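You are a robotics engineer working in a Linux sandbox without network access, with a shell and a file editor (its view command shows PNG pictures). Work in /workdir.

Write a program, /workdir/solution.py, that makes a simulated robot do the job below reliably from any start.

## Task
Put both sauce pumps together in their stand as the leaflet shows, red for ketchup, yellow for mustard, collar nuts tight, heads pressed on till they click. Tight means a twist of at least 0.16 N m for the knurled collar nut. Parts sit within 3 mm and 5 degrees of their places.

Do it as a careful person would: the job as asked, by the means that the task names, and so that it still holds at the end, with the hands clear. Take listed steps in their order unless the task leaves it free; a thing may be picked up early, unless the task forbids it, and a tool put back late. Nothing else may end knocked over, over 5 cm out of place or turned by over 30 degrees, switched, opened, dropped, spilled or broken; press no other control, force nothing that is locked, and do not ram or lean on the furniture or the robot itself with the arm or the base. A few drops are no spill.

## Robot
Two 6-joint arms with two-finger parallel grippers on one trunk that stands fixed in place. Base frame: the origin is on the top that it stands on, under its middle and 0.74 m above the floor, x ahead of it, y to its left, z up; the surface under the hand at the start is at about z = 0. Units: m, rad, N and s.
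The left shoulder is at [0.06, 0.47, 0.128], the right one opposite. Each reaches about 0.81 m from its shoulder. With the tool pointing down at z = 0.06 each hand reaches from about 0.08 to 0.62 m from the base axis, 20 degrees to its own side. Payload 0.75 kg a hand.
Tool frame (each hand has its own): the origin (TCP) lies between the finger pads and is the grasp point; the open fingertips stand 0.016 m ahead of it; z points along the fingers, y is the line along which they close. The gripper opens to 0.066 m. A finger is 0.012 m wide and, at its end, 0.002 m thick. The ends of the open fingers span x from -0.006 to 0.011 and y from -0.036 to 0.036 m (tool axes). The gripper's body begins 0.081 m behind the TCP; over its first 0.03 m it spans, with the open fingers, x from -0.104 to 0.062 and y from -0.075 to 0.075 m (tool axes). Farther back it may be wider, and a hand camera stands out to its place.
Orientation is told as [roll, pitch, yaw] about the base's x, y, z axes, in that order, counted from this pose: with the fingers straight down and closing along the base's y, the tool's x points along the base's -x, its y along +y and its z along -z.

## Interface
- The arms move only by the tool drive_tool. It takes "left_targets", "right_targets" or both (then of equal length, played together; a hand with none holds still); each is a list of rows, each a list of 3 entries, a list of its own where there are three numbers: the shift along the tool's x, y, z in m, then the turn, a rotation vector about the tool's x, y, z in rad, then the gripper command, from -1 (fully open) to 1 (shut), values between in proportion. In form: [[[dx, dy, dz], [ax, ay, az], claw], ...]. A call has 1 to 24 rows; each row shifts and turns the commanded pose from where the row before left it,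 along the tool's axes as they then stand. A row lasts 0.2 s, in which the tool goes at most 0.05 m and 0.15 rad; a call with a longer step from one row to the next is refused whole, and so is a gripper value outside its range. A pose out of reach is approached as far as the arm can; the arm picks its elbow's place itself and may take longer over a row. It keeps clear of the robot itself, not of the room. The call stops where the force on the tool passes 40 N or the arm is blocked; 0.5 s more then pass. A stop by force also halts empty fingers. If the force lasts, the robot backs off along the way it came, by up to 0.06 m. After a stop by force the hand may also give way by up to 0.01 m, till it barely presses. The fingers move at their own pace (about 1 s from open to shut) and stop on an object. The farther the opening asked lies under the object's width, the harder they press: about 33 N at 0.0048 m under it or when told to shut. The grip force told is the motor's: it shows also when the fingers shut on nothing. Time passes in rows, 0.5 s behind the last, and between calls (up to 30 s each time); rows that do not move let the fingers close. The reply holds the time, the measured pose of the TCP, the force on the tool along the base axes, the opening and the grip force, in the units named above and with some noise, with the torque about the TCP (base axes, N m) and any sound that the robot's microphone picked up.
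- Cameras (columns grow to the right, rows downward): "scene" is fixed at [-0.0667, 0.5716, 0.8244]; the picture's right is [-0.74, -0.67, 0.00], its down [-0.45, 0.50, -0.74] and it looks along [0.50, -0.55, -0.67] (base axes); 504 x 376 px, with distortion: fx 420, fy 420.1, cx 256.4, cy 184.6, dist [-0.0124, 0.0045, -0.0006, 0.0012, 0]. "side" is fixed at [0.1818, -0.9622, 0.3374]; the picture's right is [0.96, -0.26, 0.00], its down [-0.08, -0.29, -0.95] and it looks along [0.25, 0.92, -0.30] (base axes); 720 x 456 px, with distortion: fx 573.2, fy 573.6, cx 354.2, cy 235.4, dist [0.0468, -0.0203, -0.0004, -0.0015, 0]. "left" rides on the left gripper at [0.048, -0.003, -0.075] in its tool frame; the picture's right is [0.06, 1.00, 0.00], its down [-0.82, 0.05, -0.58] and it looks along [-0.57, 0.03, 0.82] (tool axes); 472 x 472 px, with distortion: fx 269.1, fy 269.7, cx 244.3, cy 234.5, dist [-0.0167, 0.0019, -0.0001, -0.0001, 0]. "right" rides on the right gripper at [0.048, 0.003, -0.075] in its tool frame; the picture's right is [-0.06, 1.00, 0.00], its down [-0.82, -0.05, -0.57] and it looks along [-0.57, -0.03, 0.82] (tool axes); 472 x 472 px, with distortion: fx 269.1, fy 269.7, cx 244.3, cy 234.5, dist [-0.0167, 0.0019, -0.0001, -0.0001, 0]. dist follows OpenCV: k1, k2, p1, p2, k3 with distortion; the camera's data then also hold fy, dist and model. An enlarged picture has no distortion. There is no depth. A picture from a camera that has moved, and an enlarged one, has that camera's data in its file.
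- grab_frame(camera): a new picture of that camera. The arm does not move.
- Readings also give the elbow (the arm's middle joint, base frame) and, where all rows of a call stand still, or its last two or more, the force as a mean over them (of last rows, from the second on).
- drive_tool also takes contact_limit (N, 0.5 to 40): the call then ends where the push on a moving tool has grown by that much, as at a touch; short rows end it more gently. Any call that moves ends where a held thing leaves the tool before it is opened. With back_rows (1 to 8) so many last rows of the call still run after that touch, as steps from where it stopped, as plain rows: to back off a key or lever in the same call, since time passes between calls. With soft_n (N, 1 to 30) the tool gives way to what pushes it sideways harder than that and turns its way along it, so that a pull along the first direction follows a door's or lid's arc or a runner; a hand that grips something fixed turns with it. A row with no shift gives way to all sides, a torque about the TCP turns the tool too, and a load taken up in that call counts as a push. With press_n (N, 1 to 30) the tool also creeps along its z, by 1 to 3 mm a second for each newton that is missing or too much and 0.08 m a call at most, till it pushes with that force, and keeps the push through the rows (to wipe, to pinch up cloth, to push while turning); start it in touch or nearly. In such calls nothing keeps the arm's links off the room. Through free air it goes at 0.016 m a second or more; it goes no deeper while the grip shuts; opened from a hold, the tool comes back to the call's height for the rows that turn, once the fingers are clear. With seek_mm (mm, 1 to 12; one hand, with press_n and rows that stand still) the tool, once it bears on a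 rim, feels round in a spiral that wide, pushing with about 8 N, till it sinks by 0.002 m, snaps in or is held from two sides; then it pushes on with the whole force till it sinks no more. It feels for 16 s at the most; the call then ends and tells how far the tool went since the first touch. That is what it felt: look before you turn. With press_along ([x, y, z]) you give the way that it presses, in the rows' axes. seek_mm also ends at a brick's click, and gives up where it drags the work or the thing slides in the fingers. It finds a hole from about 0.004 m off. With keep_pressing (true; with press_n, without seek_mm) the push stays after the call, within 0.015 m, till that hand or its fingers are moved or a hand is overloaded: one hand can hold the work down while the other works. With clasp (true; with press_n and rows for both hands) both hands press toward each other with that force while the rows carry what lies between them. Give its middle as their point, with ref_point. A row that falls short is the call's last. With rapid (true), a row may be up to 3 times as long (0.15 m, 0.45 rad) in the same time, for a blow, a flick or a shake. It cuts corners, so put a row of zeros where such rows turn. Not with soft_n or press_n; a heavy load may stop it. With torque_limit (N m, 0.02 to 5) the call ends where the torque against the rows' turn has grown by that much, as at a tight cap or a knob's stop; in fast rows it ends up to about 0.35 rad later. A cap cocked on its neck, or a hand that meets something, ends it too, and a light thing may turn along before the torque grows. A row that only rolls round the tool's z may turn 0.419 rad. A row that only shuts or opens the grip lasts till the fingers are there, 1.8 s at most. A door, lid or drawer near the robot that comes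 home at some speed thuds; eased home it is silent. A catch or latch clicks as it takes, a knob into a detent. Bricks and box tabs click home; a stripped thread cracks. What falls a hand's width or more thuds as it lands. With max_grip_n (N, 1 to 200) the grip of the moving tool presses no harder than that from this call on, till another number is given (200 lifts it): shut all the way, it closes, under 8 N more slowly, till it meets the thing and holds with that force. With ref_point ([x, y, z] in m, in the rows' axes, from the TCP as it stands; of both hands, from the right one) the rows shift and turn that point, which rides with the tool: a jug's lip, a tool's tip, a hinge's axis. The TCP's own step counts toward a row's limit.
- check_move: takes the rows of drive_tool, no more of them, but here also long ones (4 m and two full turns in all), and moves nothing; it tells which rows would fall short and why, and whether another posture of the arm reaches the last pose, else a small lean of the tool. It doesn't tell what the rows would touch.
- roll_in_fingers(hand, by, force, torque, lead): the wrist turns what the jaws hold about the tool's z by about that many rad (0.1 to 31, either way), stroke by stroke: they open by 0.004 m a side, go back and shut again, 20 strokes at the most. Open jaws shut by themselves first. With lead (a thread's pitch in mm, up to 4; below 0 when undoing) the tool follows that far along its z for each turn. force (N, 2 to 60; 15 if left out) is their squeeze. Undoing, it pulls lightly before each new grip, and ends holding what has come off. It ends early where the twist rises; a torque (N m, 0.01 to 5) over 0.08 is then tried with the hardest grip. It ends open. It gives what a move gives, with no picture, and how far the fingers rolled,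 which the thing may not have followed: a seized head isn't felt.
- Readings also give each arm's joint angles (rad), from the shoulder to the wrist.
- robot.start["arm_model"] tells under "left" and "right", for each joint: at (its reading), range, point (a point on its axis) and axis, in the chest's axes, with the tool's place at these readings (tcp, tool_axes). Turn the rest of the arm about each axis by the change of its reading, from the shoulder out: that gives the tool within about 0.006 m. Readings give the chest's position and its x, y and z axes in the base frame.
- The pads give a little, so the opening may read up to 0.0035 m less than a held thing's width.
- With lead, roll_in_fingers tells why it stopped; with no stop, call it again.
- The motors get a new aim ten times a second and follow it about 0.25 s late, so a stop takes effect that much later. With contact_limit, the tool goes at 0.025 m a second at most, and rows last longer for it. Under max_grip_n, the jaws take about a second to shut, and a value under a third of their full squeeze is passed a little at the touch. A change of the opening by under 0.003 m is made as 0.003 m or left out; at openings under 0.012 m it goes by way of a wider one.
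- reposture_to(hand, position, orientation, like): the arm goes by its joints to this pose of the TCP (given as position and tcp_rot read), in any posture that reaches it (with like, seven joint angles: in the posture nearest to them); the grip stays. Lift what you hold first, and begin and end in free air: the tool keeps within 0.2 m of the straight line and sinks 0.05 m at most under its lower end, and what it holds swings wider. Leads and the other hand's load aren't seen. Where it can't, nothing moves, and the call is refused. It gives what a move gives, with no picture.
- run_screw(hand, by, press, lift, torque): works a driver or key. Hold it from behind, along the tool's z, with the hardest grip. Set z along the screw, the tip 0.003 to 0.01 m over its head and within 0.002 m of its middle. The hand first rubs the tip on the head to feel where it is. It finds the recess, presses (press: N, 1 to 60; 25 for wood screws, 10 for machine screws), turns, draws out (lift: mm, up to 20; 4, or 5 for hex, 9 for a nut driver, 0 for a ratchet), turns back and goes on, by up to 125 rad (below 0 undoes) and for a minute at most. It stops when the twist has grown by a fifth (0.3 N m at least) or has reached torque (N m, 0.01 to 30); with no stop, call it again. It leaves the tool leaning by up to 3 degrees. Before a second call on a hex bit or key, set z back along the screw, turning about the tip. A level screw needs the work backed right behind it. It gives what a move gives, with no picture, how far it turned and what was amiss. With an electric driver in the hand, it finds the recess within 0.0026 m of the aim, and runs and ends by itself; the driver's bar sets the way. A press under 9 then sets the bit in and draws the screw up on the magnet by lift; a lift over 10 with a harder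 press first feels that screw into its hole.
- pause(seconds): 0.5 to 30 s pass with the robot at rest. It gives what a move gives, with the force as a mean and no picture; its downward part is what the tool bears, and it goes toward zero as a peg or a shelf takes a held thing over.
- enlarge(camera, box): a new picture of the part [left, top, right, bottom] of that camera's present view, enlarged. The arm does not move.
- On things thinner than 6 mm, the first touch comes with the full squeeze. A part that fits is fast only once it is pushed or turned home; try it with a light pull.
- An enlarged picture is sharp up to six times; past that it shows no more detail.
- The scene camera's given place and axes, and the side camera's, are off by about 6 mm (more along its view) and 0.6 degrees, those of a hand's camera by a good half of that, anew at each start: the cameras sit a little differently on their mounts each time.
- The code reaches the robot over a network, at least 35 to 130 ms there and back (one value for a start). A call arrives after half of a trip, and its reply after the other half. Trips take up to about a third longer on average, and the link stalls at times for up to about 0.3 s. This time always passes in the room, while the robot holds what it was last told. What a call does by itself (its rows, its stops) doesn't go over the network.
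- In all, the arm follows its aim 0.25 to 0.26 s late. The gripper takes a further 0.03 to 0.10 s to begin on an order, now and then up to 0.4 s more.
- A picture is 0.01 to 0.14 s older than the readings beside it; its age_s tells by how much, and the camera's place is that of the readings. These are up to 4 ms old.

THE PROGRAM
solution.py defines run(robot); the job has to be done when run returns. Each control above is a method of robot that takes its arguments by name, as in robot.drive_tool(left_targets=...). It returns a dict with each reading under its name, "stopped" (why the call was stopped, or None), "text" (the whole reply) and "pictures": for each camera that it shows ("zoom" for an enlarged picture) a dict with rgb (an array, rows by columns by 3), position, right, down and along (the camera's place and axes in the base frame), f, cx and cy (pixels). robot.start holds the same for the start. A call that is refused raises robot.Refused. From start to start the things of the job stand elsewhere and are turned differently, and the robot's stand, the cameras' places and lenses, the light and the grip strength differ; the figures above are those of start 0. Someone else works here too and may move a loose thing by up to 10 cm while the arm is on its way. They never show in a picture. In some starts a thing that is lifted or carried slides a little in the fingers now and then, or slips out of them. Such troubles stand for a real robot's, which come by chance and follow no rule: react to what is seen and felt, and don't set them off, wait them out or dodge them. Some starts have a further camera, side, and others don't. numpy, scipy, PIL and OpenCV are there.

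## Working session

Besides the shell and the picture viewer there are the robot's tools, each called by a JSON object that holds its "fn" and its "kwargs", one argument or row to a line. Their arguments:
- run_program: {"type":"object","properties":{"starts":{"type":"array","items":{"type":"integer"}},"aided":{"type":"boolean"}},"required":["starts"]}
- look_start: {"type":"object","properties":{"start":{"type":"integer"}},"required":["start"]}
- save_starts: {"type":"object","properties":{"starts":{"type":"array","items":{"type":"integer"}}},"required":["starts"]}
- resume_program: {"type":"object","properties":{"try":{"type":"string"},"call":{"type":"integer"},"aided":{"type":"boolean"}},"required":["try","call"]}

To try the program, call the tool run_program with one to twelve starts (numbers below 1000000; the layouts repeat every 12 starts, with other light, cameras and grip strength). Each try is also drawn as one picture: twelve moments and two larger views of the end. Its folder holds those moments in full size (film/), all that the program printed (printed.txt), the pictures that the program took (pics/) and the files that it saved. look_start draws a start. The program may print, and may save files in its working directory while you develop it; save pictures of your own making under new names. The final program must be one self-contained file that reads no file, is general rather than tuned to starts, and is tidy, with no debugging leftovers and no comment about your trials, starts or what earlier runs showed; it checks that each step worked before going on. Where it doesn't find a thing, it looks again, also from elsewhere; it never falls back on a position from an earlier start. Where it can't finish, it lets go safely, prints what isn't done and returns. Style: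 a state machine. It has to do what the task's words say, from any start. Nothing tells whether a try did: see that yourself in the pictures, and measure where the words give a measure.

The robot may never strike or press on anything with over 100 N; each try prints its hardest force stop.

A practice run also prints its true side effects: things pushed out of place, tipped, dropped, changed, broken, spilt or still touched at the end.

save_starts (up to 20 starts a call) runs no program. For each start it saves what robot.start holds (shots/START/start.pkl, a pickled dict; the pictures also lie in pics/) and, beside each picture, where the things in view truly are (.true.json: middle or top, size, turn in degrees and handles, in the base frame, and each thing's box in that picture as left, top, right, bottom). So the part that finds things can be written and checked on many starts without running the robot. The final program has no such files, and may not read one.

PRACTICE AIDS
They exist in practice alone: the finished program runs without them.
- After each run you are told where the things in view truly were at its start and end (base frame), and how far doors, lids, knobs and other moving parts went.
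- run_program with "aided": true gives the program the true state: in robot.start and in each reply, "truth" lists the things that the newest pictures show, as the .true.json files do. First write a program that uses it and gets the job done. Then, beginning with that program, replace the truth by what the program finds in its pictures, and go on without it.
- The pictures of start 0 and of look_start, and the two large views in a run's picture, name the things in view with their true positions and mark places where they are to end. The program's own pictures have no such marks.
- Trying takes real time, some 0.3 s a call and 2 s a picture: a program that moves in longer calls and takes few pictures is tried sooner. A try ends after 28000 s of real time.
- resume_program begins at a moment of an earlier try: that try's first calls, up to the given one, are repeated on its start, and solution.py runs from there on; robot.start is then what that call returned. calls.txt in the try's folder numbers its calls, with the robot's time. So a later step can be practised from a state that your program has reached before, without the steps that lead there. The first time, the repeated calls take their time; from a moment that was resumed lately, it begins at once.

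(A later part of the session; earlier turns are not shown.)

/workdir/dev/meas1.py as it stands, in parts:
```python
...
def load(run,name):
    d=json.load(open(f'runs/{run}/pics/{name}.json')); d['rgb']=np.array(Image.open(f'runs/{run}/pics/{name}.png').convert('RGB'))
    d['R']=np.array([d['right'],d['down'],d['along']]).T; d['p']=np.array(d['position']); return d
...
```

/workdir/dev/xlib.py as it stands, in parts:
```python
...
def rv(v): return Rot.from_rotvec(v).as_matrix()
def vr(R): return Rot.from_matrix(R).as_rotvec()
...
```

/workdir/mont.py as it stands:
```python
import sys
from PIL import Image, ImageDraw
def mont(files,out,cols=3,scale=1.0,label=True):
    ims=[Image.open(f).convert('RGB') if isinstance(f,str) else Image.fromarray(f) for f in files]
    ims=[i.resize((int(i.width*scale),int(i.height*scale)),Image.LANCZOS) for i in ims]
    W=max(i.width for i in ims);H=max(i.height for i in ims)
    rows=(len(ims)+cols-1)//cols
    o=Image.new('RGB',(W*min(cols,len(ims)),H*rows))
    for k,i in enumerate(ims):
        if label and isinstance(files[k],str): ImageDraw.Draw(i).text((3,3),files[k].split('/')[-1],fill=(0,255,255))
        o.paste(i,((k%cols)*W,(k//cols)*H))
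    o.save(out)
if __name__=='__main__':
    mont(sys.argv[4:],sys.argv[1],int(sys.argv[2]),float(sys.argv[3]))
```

```bash
cd /workdir; cat > dev/vis0.py <<'EOF'
import sys; sys.path.insert(0,'dev')
from xlib import *
import cv2, json, glob
from PIL import Image
from scipy.optimize import least_squares
np.set_printoptions(precision=1,suppress=True,linewidth=200)
def T_(R,p):
    T=np.eye(4); T[:3,:3]=R; T[:3,3]=p; return T
def inv(T): return T_(T[:3,:3].T,-T[:3,:3].T@T[:3,3])
def ap(T,P): return P@T[:3,:3].T+T[:3,3]
def flat(x,y,z,yaw): return T_(rv([0,0,yaw]),[x,y,z])
class Shape:
    def __init__(s): s.P=[];s.D=[];s.tubes=[];s.boxes=[];s.cyls=[];s.balls=[]
    def line(s,a,b,n):
        a,b=np.array(a,float),np.array(b,float); t=(np.arange(n)[:,None]+.5)/n
        s.P.append(a+t*(b-a)); s.D.append(np.tile((b-a)/np.linalg.norm(b-a),(n,1)))
    def rect(s,x0,x1,y0,y1,z,n,m=None,r=0):
        m=m or n
        for y in(y0,y1): s.line((x0+r,y,z),(x1-r,y,z),n)
        for x in(x0,x1): s.line((x,y0+r,z),(x,y1-r,z),m)
    def ring(s,r,z,n,c=(0,0)):
        a=np.arange(n)*2*np.pi/n; s.P.append(np.c_[c[0]+r*np.cos(a),c[1]+r*np.sin(a),np.full(n,z)]); s.D.append(np.c_[-np.sin(a),np.cos(a),0*a])
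    def tube(s,a,b,r,n): s.tubes.append((np.array(a,float),np.array(b,float),r,n))
    def pts(s,eye):
        P=list(s.P);D=list(s.D)
        for a,b,r,n in s.tubes:
            d=(b-a)/np.linalg.norm(b-a); e=eye-a; e=e-d*(e@d); L=np.linalg.norm(e); e/=L; c=min(r/L,.999); w=np.cross(d,e)
            for sg in(-1,1):
                P.append(a+(np.arange(n)[:,None]+.5)/n*(b-a)+r*(c*e+sg*np.sqrt(1-c*c)*w)); D.append(np.tile(d,(n,1)))
        for c,r,n in s.balls:
            e=eye-c; L=np.linalg.norm(e); e/=L; u=np.cross(e,[.3,.5,.1]); u/=np.linalg.norm(u); v=np.cross(e,u); a=np.arange(n)[:,None]*2*np.pi/n
            P.append(c+e*r*r/L+r*np.sqrt(1-r*r/L/L)*(np.cos(a)*u+np.sin(a)*v)); D.append(-np.sin(a)*u+np.cos(a)*v)
        return np.concatenate(P),np.concatenate(D)
    def hides(s,P,eye,m=.0004):
        d=eye-P; d=np.where(abs(d)<1e-9,1e-9,d); out=np.zeros(len(P),bool)
        for lo,hi in s.boxes:
            a=(np.array(lo)+m-P)/d; b=(np.array(hi)-m-P)/d
            out|=np.maximum(np.minimum(a,b).max(1),0)<np.minimum(np.maximum(a,b).min(1),1)
        for cx,cy,r,z0,z1 in s.cyls:
            q=P[:,:2]-(cx,cy); A=(d[:,:2]**2).sum(1); B=(q*d[:,:2]).sum(1); C=(q*q).sum(1)-(r-m)**2; disc=B*B-A*C; sq=np.sqrt(np.maximum(disc,0))
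            a=(z0+m-P[:,2])/d[:,2]; b=(z1-m-P[:,2])/d[:,2]
            out|=(disc>0)&(np.maximum(np.maximum((-B-sq)/A,np.minimum(a,b)),0)<np.minimum(np.minimum((-B+sq)/A,np.maximum(a,b)),1))
        return out
DIM=dict(s_zp=.006,s_pitch=.057,s_out=.043,s_in=.0395,s_yb=.010,s_lw=.0375,s_l0=-.0615,s_l1=-.040,s_h=.041,s_x=.112,s_y=.0655,s_w0=.012,s_w1=.036,s_ww=.0375,
 j_o=.0375,j_i=.0345,j_h=.08,j_r=.005,j_b=.0375,
 l_o=.04,l_z0=.007,l_z1=.011,l_r=.0185,l_ri=.0155,l_h=.027,l_rt=.018,
 n_rt=.0205,n_ri=.007,n_h=.026,n_r=.023,
 h_r=.016,h_h=.024,h_sr=.004,h_sz=.018,h_sl=.048,
 b_r=.014,b_rf=.017,b_f0=.090,b_f1=.093,b_h=.104,b_rt=.014,b_ri=.011,b_rc=.012,
 p_r=.006,p_rt=.005,p_z=.076,p_h=.088,p_rh=.0105,p_zh=.015,p_top=.004,
 r_y=.023,r_x0=-.088,r_x1=.092,r_xb=.052,r_zp=.005,r_zb=.02,ball=.007,r_yb=.023)
def shapes(d):
    globals().update(d); S={}
    s=S['stand']=Shape(); s.rect(-s_x,s_x,-s_y,s_y,s_zp,36,20); s.boxes.append(((-s_x,-s_y,0),(s_x,s_y,s_zp)))
    for c in(-s_pitch,s_pitch):
        s.rect(c-s_out,c+s_out,s_yb-s_out,s_yb+s_out,s_h,14); s.rect(c-s_in,c+s_in,s_yb-s_in,s_yb+s_in,s_h,14)
        s.rect(c-s_lw,c+s_lw,s_l0,s_l1,s_zp,16,6)
        y=s_yb-s_out
        for z in(s_w0,s_w1): s.line((c-s_ww,y,z),(c+s_ww,y,z),12)
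        for x in(-s_ww,s_ww): s.line((c+x,y,s_w0),(c+x,y,s_w1),5)
        for a in(-1,1):
            for b in(-1,1): s.line((c+a*s_out,s_yb+b*s_out,s_zp),(c+a*s_out,s_yb+b*s_out,s_h),5)
            u,v=sorted((a*s_in,a*s_out))
            s.boxes+= [((c+u,s_yb-s_out,0),(c+v,s_yb+s_out,s_h)),((c-s_out,s_yb+u,0),(c+s_out,s_yb+v,s_h))]
    s=S['jar']=Shape(); s.rect(-j_o,j_o,-j_o,j_o,j_h-.0005,16,r=.006); s.rect(-j_i,j_i,-j_i,j_i,j_h-.0005,16,r=.006); s.rect(-j_b,j_b,-j_b,j_b,0.0005,12,r=.006)
    k=j_o-j_r
    for a in(-k,k):
        for b in(-k,k): s.tube((a,b,.004),(a,b,.076),j_r,12)
    s.boxes+=[((-j_o,-k,0),(j_o,k,j_h)),((-k,-j_o,0),(k,j_o,j_h))]
    s=S['lid']=Shape(); s.rect(-l_o,l_o,-l_o,l_o,l_z1,20); s.ring(l_rt,l_h,30); s.ring(l_ri,l_h,30); s.tube((0,0,l_z1+.003),(0,0,l_h-.002),l_r,5)
    s.boxes.append(((-l_o,-l_o,l_z0),(l_o,l_o,l_z1))); s.cyls.append((0,0,l_r,l_z1,l_h))
    s=S['nut']=Shape(); s.ring(n_rt,n_h,48); s.ring(n_ri,n_h,32); s.tube((0,0,.003),(0,0,.02),n_r,6); s.cyls.append((0,0,n_r,0,n_h))
    s=S['head']=Shape(); s.ring(h_r-.0005,h_h-.001,36); s.ring(h_r,0,36); s.tube((0,0,.002),(0,0,.022),h_r,8); s.tube((0,-.018,h_sz),(0,-h_sl,h_sz),h_sr,16); s.cyls.append((0,0,h_r,0,h_h))
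    s=S['barrel']=Shape(); s.tube((0,0,.02),(0,0,b_f0),b_r,20); s.ring(b_rf,b_f1,30); s.ring(b_rf,b_f0,30); s.ring(b_rt,b_h,30); s.ring(b_ri,b_h-.001,30); s.ring(b_rc,b_h,30); s.tube((0,0,b_f1),(0,0,b_h),b_rt,4)
    s.cyls+=[(0,0,b_r,0,b_h-.001),(0,0,b_rf,b_f0,b_f1)]
    s=S['piston']=Shape(); s.tube((0,0,.02),(0,0,p_z),p_r,24); s.tube((0,0,p_z+.001),(0,0,p_h-.002),p_rt,5); s.ring(p_top,p_h,16); s.ring(p_r,p_z,16); s.ring(p_rh,p_zh,24); s.cyls+=[(0,0,p_r,0,p_z),(0,0,p_rt,0,p_h)]
    s=S['ball']=Shape(); s.balls.append((np.array([0,0,ball]),ball,24))
    s=S['rack']=Shape(); s.rect(r_x0,r_xb,-r_yb,r_yb,r_zb,30,10)
    for y in(-r_y,r_y): s.line((r_xb,y,r_zp),(r_x1,y,r_zp),8); s.line((r_x0,y,0),(r_x1,y,0),20)
    s.line((r_x1,-r_y,r_zp),(r_x1,r_y,r_zp),10)
    s.boxes+=[((r_x0,-r_yb,0),(r_xb,r_yb,r_zb)),((r_x0,-r_y,0),(r_x1,r_y,r_zp))]
    return S
class View:
    def __init__(s,d):
        s.rgb=d['rgb']; s.f=d['f']; s.fy=d.get('fy',d['f']); s.c=np.array([d['cx'],d['cy']]); s.dist=d.get('dist',np.zeros(5))
        R=np.array([d['right'],d['down'],d['along']]).T; s.T0=T_(Rot.from_matrix(R).as_matrix(),d['position']); s.T=s.T0.copy()
        L=cv2.GaussianBlur(np.log(s.rgb.astype(np.float32)+25),(0,0),.8)
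        s.gx=cv2.Sobel(L,cv2.CV_32F,1,0,scale=1/8); s.gy=cv2.Sobel(L,cv2.CV_32F,0,1,scale=1/8)
        s.dark=cv2.dilate(cv2.morphologyEx((s.rgb.max(2)<38).astype(np.uint8),cv2.MORPH_OPEN,np.ones((5,5))),np.ones((9,9)))
    def pr(s,P,T=None):
        c=ap(inv(s.T if T is None else T),P); x=c[:,:2]/np.maximum(c[:,2:],1e-3); r2=np.minimum((x*x).sum(1,keepdims=True),3); k1,k2,p1,p2,_=s.dist
        xd=x*(1+k1*r2+k2*r2*r2)+np.c_[2*p1*x[:,0]*x[:,1]+p2*(r2[:,0]+2*x[:,0]**2),p1*(r2[:,0]+2*x[:,1]**2)+2*p2*x[:,0]*x[:,1]]
        return xd*(s.f,s.fy)+s.c
    def prof(s,uv,n,off):
        m=(uv[:,None]+off[None,:,None]*n[:,None]).astype(np.float32)
        gx=cv2.remap(s.gx,m,None,cv2.INTER_LINEAR); gy=cv2.remap(s.gy,m,None,cv2.INTER_LINEAR)
        a=np.linalg.norm(gx*n[:,None,:1]+gy*n[:,None,1:],axis=2); b=np.linalg.norm(gx*n[:,None,1:]-gy*n[:,None,:1],axis=2)
        return np.maximum(a-b,0)
def allpts(v,things,S,T=None):
    eye=(v.T if T is None else T)[:3,3]; P=[];D=[];K=[]
    for i,(k,X) in enumerate(things):
        p,d=S[k].pts(ap(inv(X),eye)); P.append(ap(X,p)); D.append(d@X[:3,:3].T); K.append(np.full(len(p),i))
    return np.concatenate(P),np.concatenate(D),np.concatenate(K)
def visible(v,things,S,P,K):
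    uv=v.pr(P); H,W=v.rgb.shape[:2]; ok=(uv>3).all(1)&(uv[:,0]<W-4)&(uv[:,1]<H-4)&(ap(inv(v.T),P)[:,2]>.02)
    for k,X in things: ok&=~S[k].hides(ap(inv(X),P),ap(inv(X),v.T[:3,3]))
    i=np.where(ok)[0]; islid=np.array([k=='lid' or k=='nut' or k=='barrel' for k,X in things])[K[i]]
    ok[i]&=(v.dark[uv[i,1].astype(int),uv[i,0].astype(int)]==0)|islid
    return ok
def match(v,P,D,rad):
    uv=v.pr(P); t=v.pr(P+D*1e-4)-uv; t/=np.linalg.norm(t,axis=1,keepdims=True)+1e-12; n=np.c_[-t[:,1],t[:,0]]
    off=np.arange(-rad-1,rad+1.01,.5); g=v.prof(uv,n,off)
    pk=(g[:,1:-1]>=g[:,:-2])&(g[:,1:-1]>g[:,2:])&(g[:,1:-1]>.015)
    sc=pk*np.minimum(g[:,1:-1],.12)**.5*np.exp(-.5*(off[1:-1]/(rad*.6))**2); j=sc.argmax(1)+1; i=np.arange(len(P))
    a,b,c=g[i,j-1],g[i,j],g[i,j+1]; o=off[j]+.25*(a-c)/np.minimum(a-2*b+c,-1e-9)
    ok=sc.max(1)>0
    return uv+np.where(ok,o,0)[:,None]*n,n,ok*np.minimum(b/.05,1)
def coarse(v,P,D,rad):
    uv=v.pr(P); t=v.pr(P+D*1e-4)-uv; a=np.arctan2(t[:,1],t[:,0])+np.pi/2; k=np.round(a/np.pi*8).astype(int)%8
    if not hasattr(v,'E'):
        v.E=[]
        for i in range(8):
            c,s=np.cos(i*np.pi/8),np.sin(i*np.pi/8); e=np.linalg.norm(c*v.gx+s*v.gy,axis=2)-1.5*np.linalg.norm(s*v.gx-c*v.gy,axis=2)
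            v.E.append(np.pad(cv2.GaussianBlur(np.clip(e/.06,0,1).astype(np.float32),(0,0),2),200))
    sc=0
    for (x,y),i in zip(np.round(uv).astype(int)+200,k): sc=sc+v.E[i][y-rad:y+rad+1,x-rad:x+rad+1]
    y,x=np.unravel_index(np.argmax(sc),sc.shape); return uv,np.array([x-rad,y-rad]),sc.max()/len(uv)
def tw(T,e): return T_(rv(e[3:])@T[:3,:3],T[:3,3]+e[:3])
def fitcam(v,things,S,rad=30,sp=.01,sr=.05,rads=(10,7,5,3,2,2)):
    base=v.T.copy(); e=np.zeros(6); pw=np.r_[[1/sp]*3,[1/sr]*3]
    P,D,K=allpts(v,things,S); ok=visible(v,things,S,P,K)
    if ok.sum()<20: return None
    if rad:
        uv,sh,sc=coarse(v,P[ok],D[ok],rad)
        e=least_squares(lambda e:np.r_[(v.pr(P[ok],tw(base,e))-uv-sh).ravel()/30,e*pw],e).x; v.T=tw(base,e)
    for r in rads:
        P,D,K=allpts(v,things,S); ok=visible(v,things,S,P,K); P=P[ok]; q,n,w=match(v,P,D[ok],r)
        o=least_squares(lambda e:np.r_[((v.pr(P,tw(base,e))-q)*n).sum(1)*w/(r*.25),e*pw*.5],e,loss='cauchy',x_scale=1/pw); e=o.x; v.T=tw(base,e)
    d=((v.pr(P)-q)*n).sum(1); good=(w>.3)&(abs(d)<1)
    v.cov=np.linalg.inv(o.jac.T@o.jac)
    return len(P),good.mean(),np.sqrt(np.mean(d[good]**2))
def draw(v,things,S,k=2):
    im=cv2.resize(v.rgb,None,fx=k,fy=k,interpolation=cv2.INTER_CUBIC); P,D,K=allpts(v,things,S); ok=visible(v,things,S,P,K)
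    for u in v.pr(P[ok]): cv2.circle(im,tuple(np.round(((u+.5)*k-.5)*8).astype(int)),9,(0,255,255),-1,cv2.LINE_AA,3)
    return im
def scene0():
    r=np.radians; th=[('stand',flat(.375,-.144,0,r(-85))),('jar',flat(.378,.032,0,r(-84))),('jar',flat(.391,-.323,0,r(-77))),('lid',flat(.213,.03,0,r(-100))),('lid',flat(.191,-.341,0,r(-76))),
      ('nut',flat(.366,.139,0,0)),('nut',flat(.365,-.489,0,0)),('head',flat(.2,.165,0,r(-80))@flat(0,.0215,0,0)),
      ('barrel',flat(.508,.196,.005,0)),('barrel',flat(.502,-.486,.005,0)),('piston',flat(.516,.1,.005,0)),('piston',flat(.5,-.39,.005,0)),('ball',flat(.52,.056,.015,0)),('ball',flat(.498,-.346,.015,0)),
      ('rack',flat(.508,.196,0,r(-85))@flat(.066,0,0,0)),('rack',flat(.502,-.486,0,r(91))@flat(.066,0,0,0))]
    return th
def views(run):
    log=pickle.load(open(f'runs/{run}/log.pkl','rb')); out=[]
    for i,(n,k,r) in enumerate(log):
        if n in('grab_frame','enlarge') and k['camera'] in('left','right'):
            v=View(list(r['pictures'].values())[0]); v.hand=k['camera']; v.state=r['state']; v.i=i; v.zoom=n=='enlarge'; out.append(v)
    return log,out
EOF
cat > dev/meas2.py <<'EOF'
from vis0 import *
from mont import mont
S=shapes(DIM); th=scene0()
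log,V=views('004_start0'); log,V2=views('005_start0')
V+=V2; ims=[]
for j,v in enumerate(V):
    if v.zoom: v.T=V[j-1].T.copy(); r=fitcam(v,th,S,0,.003,.01,(8,5,3,2))
    else: r=fitcam(v,th,S)
    E=v.T@inv(v.T0)
    print(j,v.hand,v.zoom,None if r is None else np.round(r,2).tolist(),(v.T[:3,3]-v.T0[:3,3])*1000,np.degrees(vr(E[:3,:3])))
mont([draw(V[j],th,S) for j in (1,20,29,59)],'v/a.png',2)
pickle.dump([v.T for v in V],open('dev/T.pkl','wb'))
EOF
PYTHONPATH=. python3 dev/meas2.py
```

```text
Traceback (most recent call last):
  File "/workdir/dev/meas2.py", line 1, in <module>
    from vis0 import *
  File "/workdir/dev/vis0.py", line 3, in <module>
    import cv2, json, glob
ModuleNotFoundError: No module named 'cv2'
```

View /workdir/v/a.png

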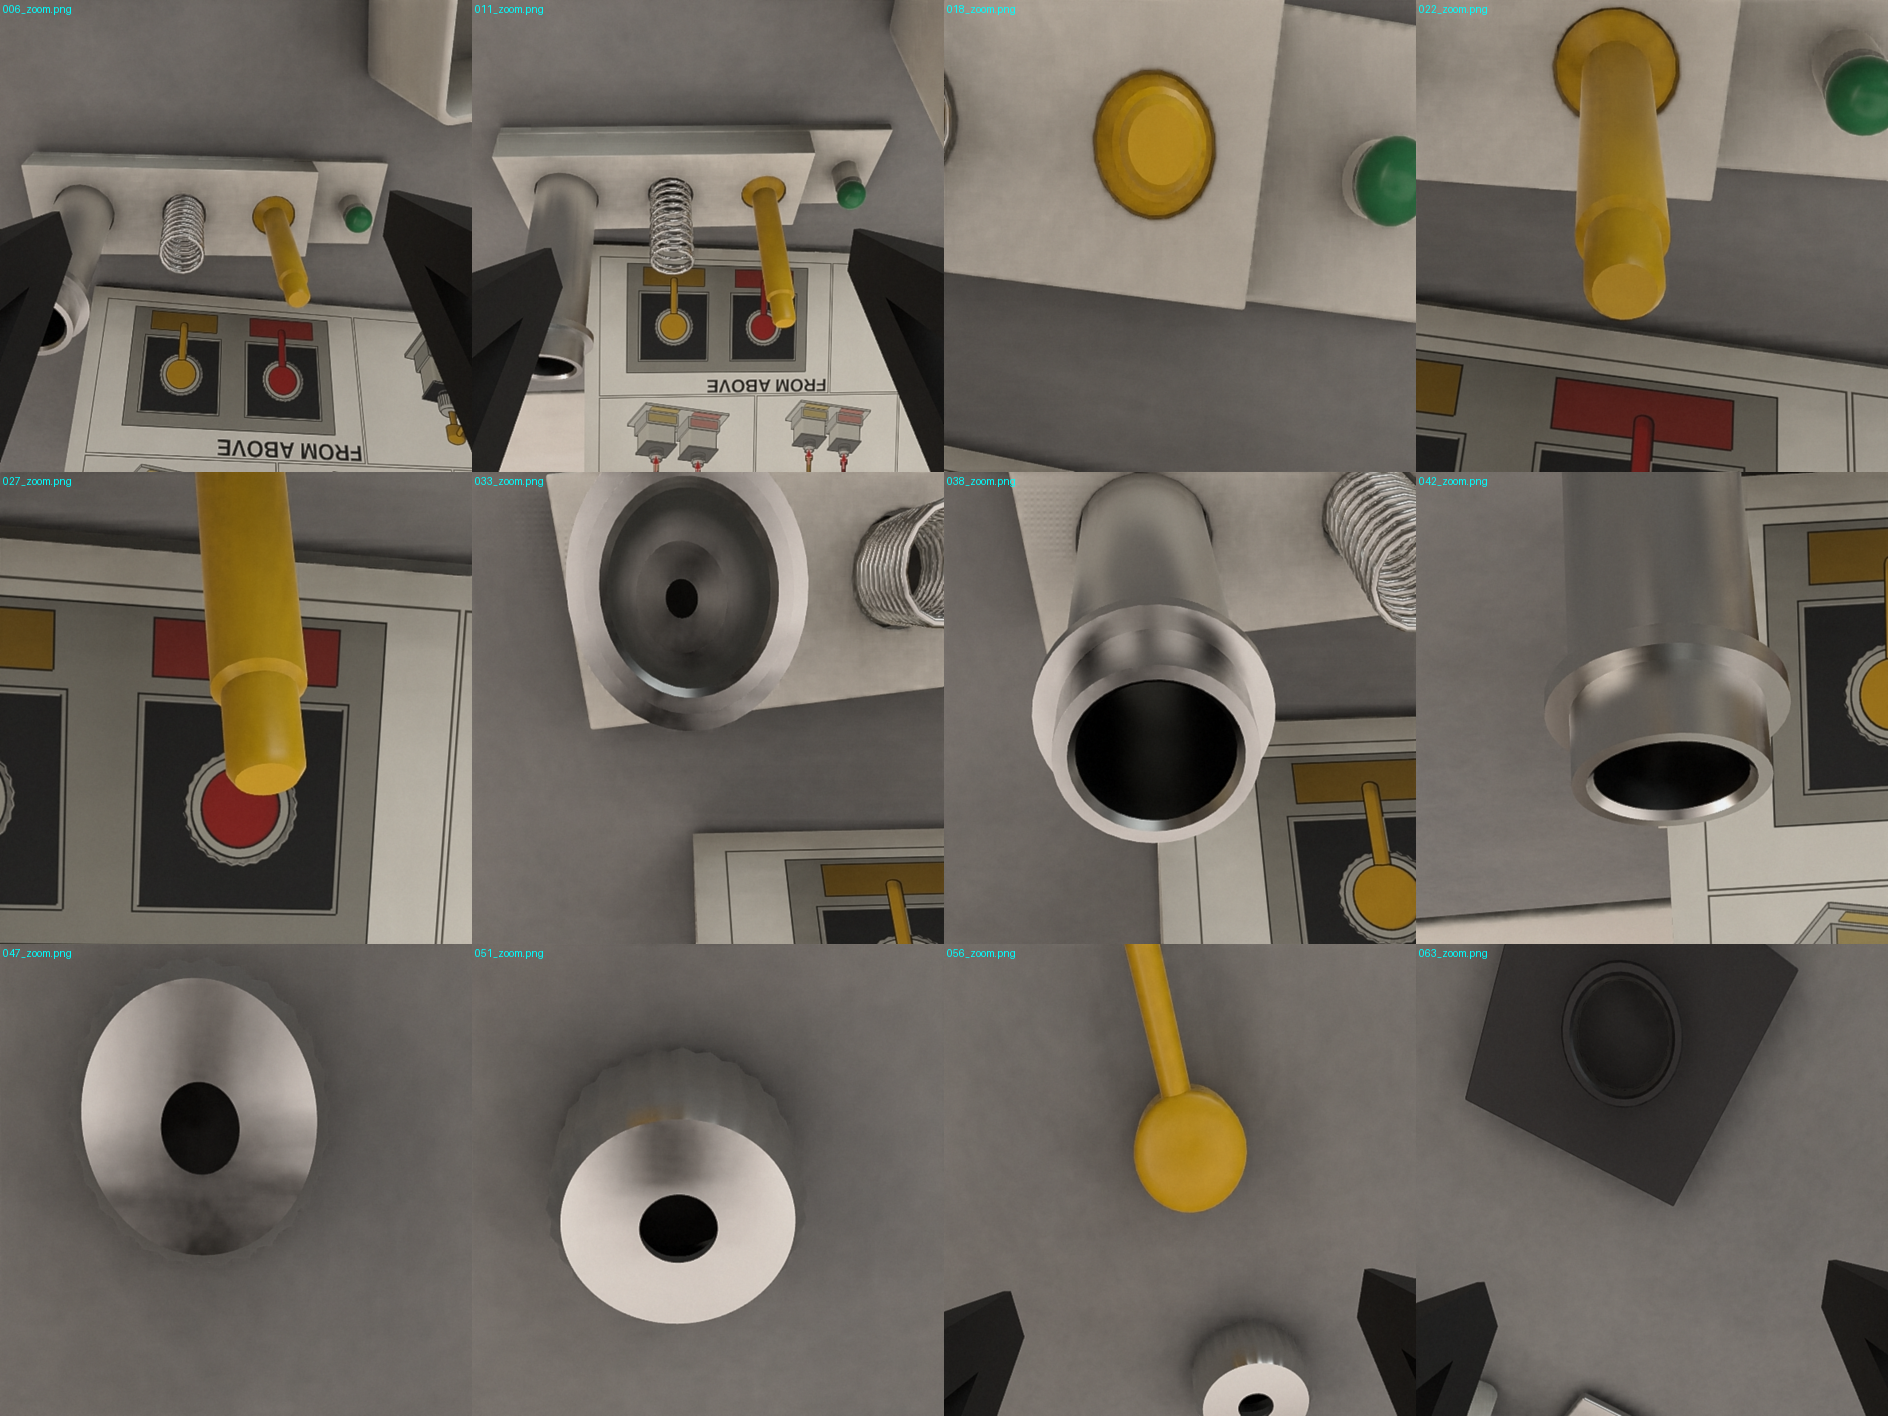

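```bash
cd /workdir; cp mont.py dev/; python3 dev/meas2.py | cut -c1-90
```

```text
0 right False [1487.0, 0.69, 0.53] [-0.4 -3.  -4.5] [1.9 2.3 1.8]
1 right False [1290.0, 0.59, 0.51] [-0.8 -1.7 -3.4] [2.  2.2 0.9]
2 right False [1045.0, 0.63, 0.5] [-1.1 -1.3 -2.2] [1.7 1.8 0.6]
3 right False [702.0, 0.47, 0.51] [ 3.1 -3.  -1.5] [2.1 2.8 0.6]
4 right False [1186.0, 0.66, 0.54] [ 0.  -2.3 -1.8] [1.9 2.3 0.8]
5 right False [630.0, 0.66, 0.53] [-4.  -5.1 -3.6] [2.6 1.3 0.7]
6 right False [999.0, 0.64, 0.52] [ 1.8 -6.6  0.9] [2.6 2.3 1. ]
7 right False [894.0, 0.66, 0.51] [ 1.2 -0.5  0.5] [1.  1.4 0.1]
8 right False [738.0, 0.62, 0.53] [ 4.1 -0.3 -0.8] [ 0.5  0.5 -0.8]
9 right False [908.0, 0.66, 0.51] [ 0.7 -0.4  0.3] [1.  1.3 0.1]
10 right False [1060.0, 0.61, 0.5] [-1.8 -0.8 -2.5] [1.6 1.6 0.6]
11 right False [916.0, 0.67, 0.49] [ 2.1 -3.8 -4.1] [2.  2.2 1.3]
12 right False [1189.0, 0.7, 0.5] [ 4.2 -4.2 -2.9] [1.9 2.4 2.1]
13 right False [869.0, 0.64, 0.49] [ 2.3 -4.2 -3.8] [2.2 2.2 1.2]
14 right False [1222.0, 0.59, 0.52] [ 1.  -3.6 -3.4] [1.3 2.6 1. ]
15 right False [1141.0, 0.53, 0.51] [-0.1  1.  -5.8] [1.7 1.1 0.5]
16 right False [1286.0, 0.67, 0.48] [-1.1 -2.5 -7.5] [3.  1.  1.1]
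17 right False [1153.0, 0.42, 0.45] [ 0.5  2.  -6.1] [2.4 1.  1.8]
18 left False [1999.0, 0.3, 0.53] [ 11.   12.2 -13.6] [ 1.4 -2.6  1. ]
19 left False [1620.0, 0.29, 0.54] [20.9  8.8  1.2] [ 1.   1.2 -0.7]
20 left False [1221.0, 0.3, 0.55] [12.9  4.1 14.7] [ 2.8  1.8 -0.8]
21 left False [712.0, 0.62, 0.52] [-3.4 -1.7  7.7] [ 5.2 -3.4 -2.7]
22 left False [563.0, 0.6, 0.52] [-9.4 -6.2 -0.5] [ 4.7 -3.8 -3.1]
23 left False [897.0, 0.49, 0.51] [-0.8  3.8  8.7] [ 4.6 -2.4 -3.2]
24 left False [1181.0, 0.29, 0.58] [ 8.3  2.5 -2.6] [1.4 0.4 0.7]
25 left False [1362.0, 0.32, 0.57] [-2.7 -4.2 13.3] [ 2.2 -2.   0.2]
26 left False [1702.0, 0.35, 0.54] [23.7  8.1  0.1] [ 1.5  0.7 -0.4]
27 left False [1903.0, 0.32, 0.56] [ 30.2  12.6 -10.2] [ 1.1  0.2 -0. ]
28 right False [486.0, 0.51, 0.54] [ 1.1 -3.  -6.6] [3.  0.1 1.2]
29 right True [403.0, 0.48, 0.51] [ 1.8 -5.6 -6.9] [3.8 0.1 1.5]
30 right False [440.0, 0.45, 0.53] [ 4.  -3.3 -5.9] [ 1.9 -0.1  0.4]
31 right True [426.0, 0.43, 0.47] [ 4.3 -0.3 -5.3] [ 1.8  0.1 -0.6]
32 right False [196.0, 0.45, 0.35] [ 2.9 -2.9 -4.6] [3.1 0.9 0.9]
33 right True [135.0, 0.37, 0.35] [ 3.9 -2.7 -3.3] [3.  1.2 0.7]
34 right False [359.0, 0.47, 0.58] [ 1.  -4.5 -5.6] [3.5 0.3 1.2]
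35 right True [143.0, 0.55, 0.46] [ 1.3 -3.  -4.4] [3.2 0.8 0.2]
36 right False [402.0, 0.39, 0.55] [13.  -0.8  9.1] [ 0.9  4.6 -0.9]
37 right True [63.0, 0.48, 0.39] [12.7  0.1 13.8] [-0.2  6.  -0.9]
38 right False [277.0, 0.53, 0.49] [ 3.2 -6.6 -8. ] [4.  0.6 0.8]
39 right True [162.0, 0.6, 0.38] [ 3.6 -9.6 -5.9] [5.4 0.7 1.2]
40 right False [401.0, 0.62, 0.53] [ 2.1 -4.4 -7.7] [ 3.8 -0.2  0.9]
41 right True [181.0, 0.59, 0.47] [ 1.5 -3.3 -6. ] [2.9 0.1 1.4]
42 right False [374.0, 0.51, 0.56] [ 5.8 -4.8 -5.1] [1.8 0.1 0.1]
43 right True [152.0, 0.56, 0.4] [ 4.7 -4.3 -5.4] [1.4 0.  0.2]
44 right False [351.0, 0.51, 0.53] [ 2.1  1.5 -5.3] [ 1.8  0.2 -0.3]
45 right True [80.0, 0.8, 0.42] [-1.6  1.4 -3.2] [ 1.9 -1.2 -0.3]
46 right False [273.0, 0.61, 0.45] [ 2.1  0.4 -4.9] [ 2.6  0.3 -0.2]
47 right True [92.0, 0.68, 0.44] [-0.   0.4 -3.7] [ 2.5 -0.  -0.2]
48 right False [354.0, 0.55, 0.45] [ 2.7 -0.7 -4.4] [3.  0.2 0.3]
49 right True [55.0, 0.82, 0.33] [ 6.6 -1.1 -0.5] [3.2 2.1 0.2]
50 right False [1038.0, 0.59, 0.49] [-1.5  0.1 -5.6] [1.9 1.7 0.4]
51 right True [128.0, 0.95, 0.28] [-0.6 -0.9 -4.9] [2.2 1.9 0.3]
52 right False [942.0, 0.56, 0.51] [-0.9  0.5 -5.3] [2.2 2.  0.3]
53 right True [150.0, 0.75, 0.41] [-1.4  0.1 -5.8] [2.3 1.9 0.2]
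54 right False [438.0, 0.61, 0.53] [-0.5 -3.1 -5.3] [2.8 0.6 1.2]
55 right True [266.0, 0.62, 0.55] [ 0.6 -0.8 -5.1] [2.  1.  1.3]
56 right False [374.0, 0.57, 0.46] [ 0.4 -0.5 -5.1] [2.1 1.2 0.5]
57 right True [238.0, 0.58, 0.46] [ 0.5 -0.8 -4.7] [2.2 1.3 0.6]
58 right False [1019.0, 0.57, 0.47] [-0.1 -5.2 -6.3] [2.7 1.8 1.7]
59 right True [896.0, 0.54, 0.47] [ 0.4 -5.4 -6.8] [2.7 1.9 1.7]
60 right False [528.0, 0.64, 0.48] [ 1.4 -1.3  1.1] [1.7 2.3 0.1]
61 right True [474.0, 0.74, 0.5] [ 1.4 -2.   1.1] [1.8 2.3 0.2]
62 right False [937.0, 0.62, 0.5] [-0.9 -1.3 -2.2] [1.7 1.6 0.5]
63 right True [587.0, 0.61, 0.48] [-2.  -0.3 -2.2] [1.4 1.3 0.3]
64 right False [1128.0, 0.62, 0.52] [ 0.6 -2.5 -4.2] [2.2 1.9 0.8]
65 right True [797.0, 0.57, 0.59] [ 0.7 -2.7 -3.8] [2.2 1.9 0.9]
66 right False [724.0, 0.37, 0.49] [-2.3 -4.9 -0.1] [2.9 1.8 1.2]
67 right True [91.0, 0.46, 0.44] [-2.  -0.3 -0.2] [2.3 1.9 0.9]
```

```bash
cd /workdir; cat > dev/meas3.py <<'EOF'
from vis0 import *
from mont import mont
import scipy.sparse as sp
D=dict(DIM); S=shapes(D); th=scene0()
log,V=views('004_start0'); log,V2=views('005_start0'); V+=V2[:-2]
Ts=pickle.load(open('dev/T.pkl','rb'))
for j,v in enumerate(V):
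    v.T=Ts[j]
    if v.hand=='left':
        v.T=tw(v.T0,np.r_[-.003,-.002,.003,np.radians([4.7,-3.4,-2.7])]); print(j,fitcam(v,th,S,20,.005,.02))
    if j in(36,37): v.T=tw(v.T0,np.r_[.004,-.003,-.005,np.radians([1.9,0,.2])]); print(j,fitcam(v,th,S,10,.002,.01))
fixed=['s_x','s_y','j_o','j_h','l_o','l_h','n_h','h_h','b_h','p_h','h_sl','s_h','j_r','r_zp','l_z0']
keys=[k for k in D if k not in fixed]
th0=[(k,X.copy()) for k,X in th]; off=np.zeros((len(th),3))
def mk(off): return [(k,X@flat(o[0],o[1],0,o[2])) for (k,X),o in zip(th0,off)]
grp=np.cumsum([not v.zoom for v in V])-1; NG=grp[-1]+1
for it,rad in enumerate([4,4,3,3,2,2,1.5,1.5,1.5]):
    S=shapes(D); th=mk(off); nP=len(keys)+off.size+6*NG
    H=np.zeros((nP,nP)); g=np.zeros(nP); Sd=[shapes({**D,k:D[k]+1e-5}) for k in keys]; tot=[]
    for v,G in zip(V,grp):
        if v.zoom: v.T=last
        last=v.T
        P,Dr,K=allpts(v,th,S); ok=visible(v,th,S,P,K); r_=rad*(1.5 if v.zoom else 1)
        q,n,w=match(v,P[ok],Dr[ok],r_); uv=v.pr(P[ok]); r=((uv-q)*n).sum(1); f=lambda Q,T=None:((v.pr(Q,T)-uv)*n).sum(1)/1e-5
        J=np.zeros((ok.sum(),nP))
        for i,s in enumerate(Sd): J[:,i]=f(allpts(v,th,s)[0][ok])
        for a in range(3):
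            o=off.copy(); o[:,a]+=1e-5; d=f(allpts(v,mk(o),S)[0][ok]); J[np.arange(len(d)),len(keys)+3*K[ok]+a]=d
        for a in range(6): J[:,len(keys)+off.size+6*G+a]=f(P[ok],tw(v.T,np.eye(6)[a]*1e-5))
        W=w/(1+(r/(r_*.25))**2); H+=J.T@(J*W[:,None]); g+=J.T@(W*r); tot.append(np.mean((abs(r)<.7)&(w>.3)))
    pw=np.r_[np.full(len(keys),1/.001),np.tile([1/.00005,1/.00005,1/.001],len(th)),np.tile([1/.003]*3+[1/.02]*3,NG)]**2
    pw[len(keys)+off.size-6:len(keys)+off.size]*=.01; pw[len(keys)+21:len(keys)+24]*=.01
    g[len(keys):len(keys)+off.size]+=pw[len(keys):len(keys)+off.size]*off.ravel()
    x=-np.linalg.solve(H+np.diag(pw),g)
    for i,k in enumerate(keys): D[k]+=x[i]
    off+=x[len(keys):len(keys)+off.size].reshape(-1,3)
    for v,G in zip(V,grp): v.T=tw(v.T,x[len(keys)+off.size+6*G:][:6])
    print(it,np.mean(tot))
print({k:round(v*1000,2) for k,v in D.items()}); print((off*[1000,1000,57.3]).T)
S=shapes(D); th=mk(off)
mont([draw(V[j],th,S,1.4) for j in (61,29,41,53,57,35)],'v/a.png',3)
pickle.dump(([v.T for v in V],D,th),open('dev/T2.pkl','wb'))
EOF
sed -i 's/^import scipy.sparse.*//' dev/meas3.py; sed -i 's/((u+.5)\*k-.5)\*8).astype(int)),9/((u+.5)*k-.5)*8).astype(int)),8/' dev/vis0.py; time python3 dev/meas3.py | sed 's/np.float64//g'
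```

```text
18 (1996, (0.6387775551102205), (0.4991834471172595))
19 (1666, (0.6710684273709484), (0.49816402145578964))
20 (1205, (0.6356846473029045), (0.4897414172416722))
21 (711, (0.7693389592123769), (0.4888553804131714))
22 (570, (0.7210526315789474), (0.41307855837385316))
23 (892, (0.649103139013453), (0.4876292085883389))
24 (1203, (0.6417290108063175), (0.48915612856739765))
25 (1382, (0.6534008683068018), (0.48140152866524155))
26 (1797, (0.6878130217028381), (0.4910814055498182))
27 (1949, (0.651103129810159), (0.5097855775993744))
36 (398, (0.39949748743718594), (0.5213066674920837))
37 (55, (0.7636363636363637), (0.3782653812934532))
0 0.4325694176716081
1 0.5473639125300559
2 0.6032913649348451
3 0.6399006683144145
4 0.6560689682166991
5 0.6661904290566314
6 0.6702816926288414
7 0.6701113324137089
8 0.669089491123937
{'s_zp': (8.68), 's_pitch': (56.13), 's_out': (42.24), 's_in': (38.54), 's_yb': (9.35), 's_lw': (36.81), 's_l0': (-61.13), 's_l1': (-39.67), 's_h': 41.0, 's_x': 112.0, 's_y': 65.5, 's_w0': (12.8), 's_w1': (40.2), 's_ww': (37.16), 'j_o': 37.5, 'j_i': (34.5), 'j_h': 80.0, 'j_r': 5.0, 'j_b': (37.08), 'l_o': 40.0, 'l_z0': 7.0, 'l_z1': (10.57), 'l_r': (17.88), 'l_ri': (15.29), 'l_h': 27.0, 'l_rt': (17.13), 'n_rt': (20.03), 'n_ri': (6.62), 'n_h': 26.0, 'n_r': (22.91), 'h_r': (15.49), 'h_h': 24.0, 'h_sr': (3.56), 'h_sz': (16.22), 'h_sl': 48.0, 'b_r': (13.85), 'b_rf': (17.49), 'b_f0': (90.08), 'b_f1': (92.96), 'b_h': 104.0, 'b_rt': (14.0), 'b_ri': (10.8), 'b_rc': (11.9), 'p_r': (5.54), 'p_rt': (4.62), 'p_z': (74.43), 'p_h': 88.0, 'p_rh': (10.8), 'p_zh': (14.97), 'p_top': (3.83), 'r_y': (23.87), 'r_x0': (-91.67), 'r_x1': (90.36), 'r_xb': (50.36), 'r_zp': 5.0, 'r_zb': (19.52), 'ball': (6.83), 'r_yb': (24.17)}
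[[ 0.1 -0.1 -0.1 -0.  -0.  -0.   0.  -0.1 -0.   0.   0.1 -0.2 -0.   0.1  0.2 -0.2]
 [-0.1  0.1  0.1 -0.  -0.   0.   0.   0.2  0.  -0.  -0.  -0.1 -0.  -0.  -0.2  0.2]
 [ 0.4  0.   0.1  0.   0.1  0.   0.   0.1  0.  -0.   0.  -0.   0.  -0.   0.1  0.6]]
real	1m5.558s
user	2m4.133s
sys	0m1.029s
```

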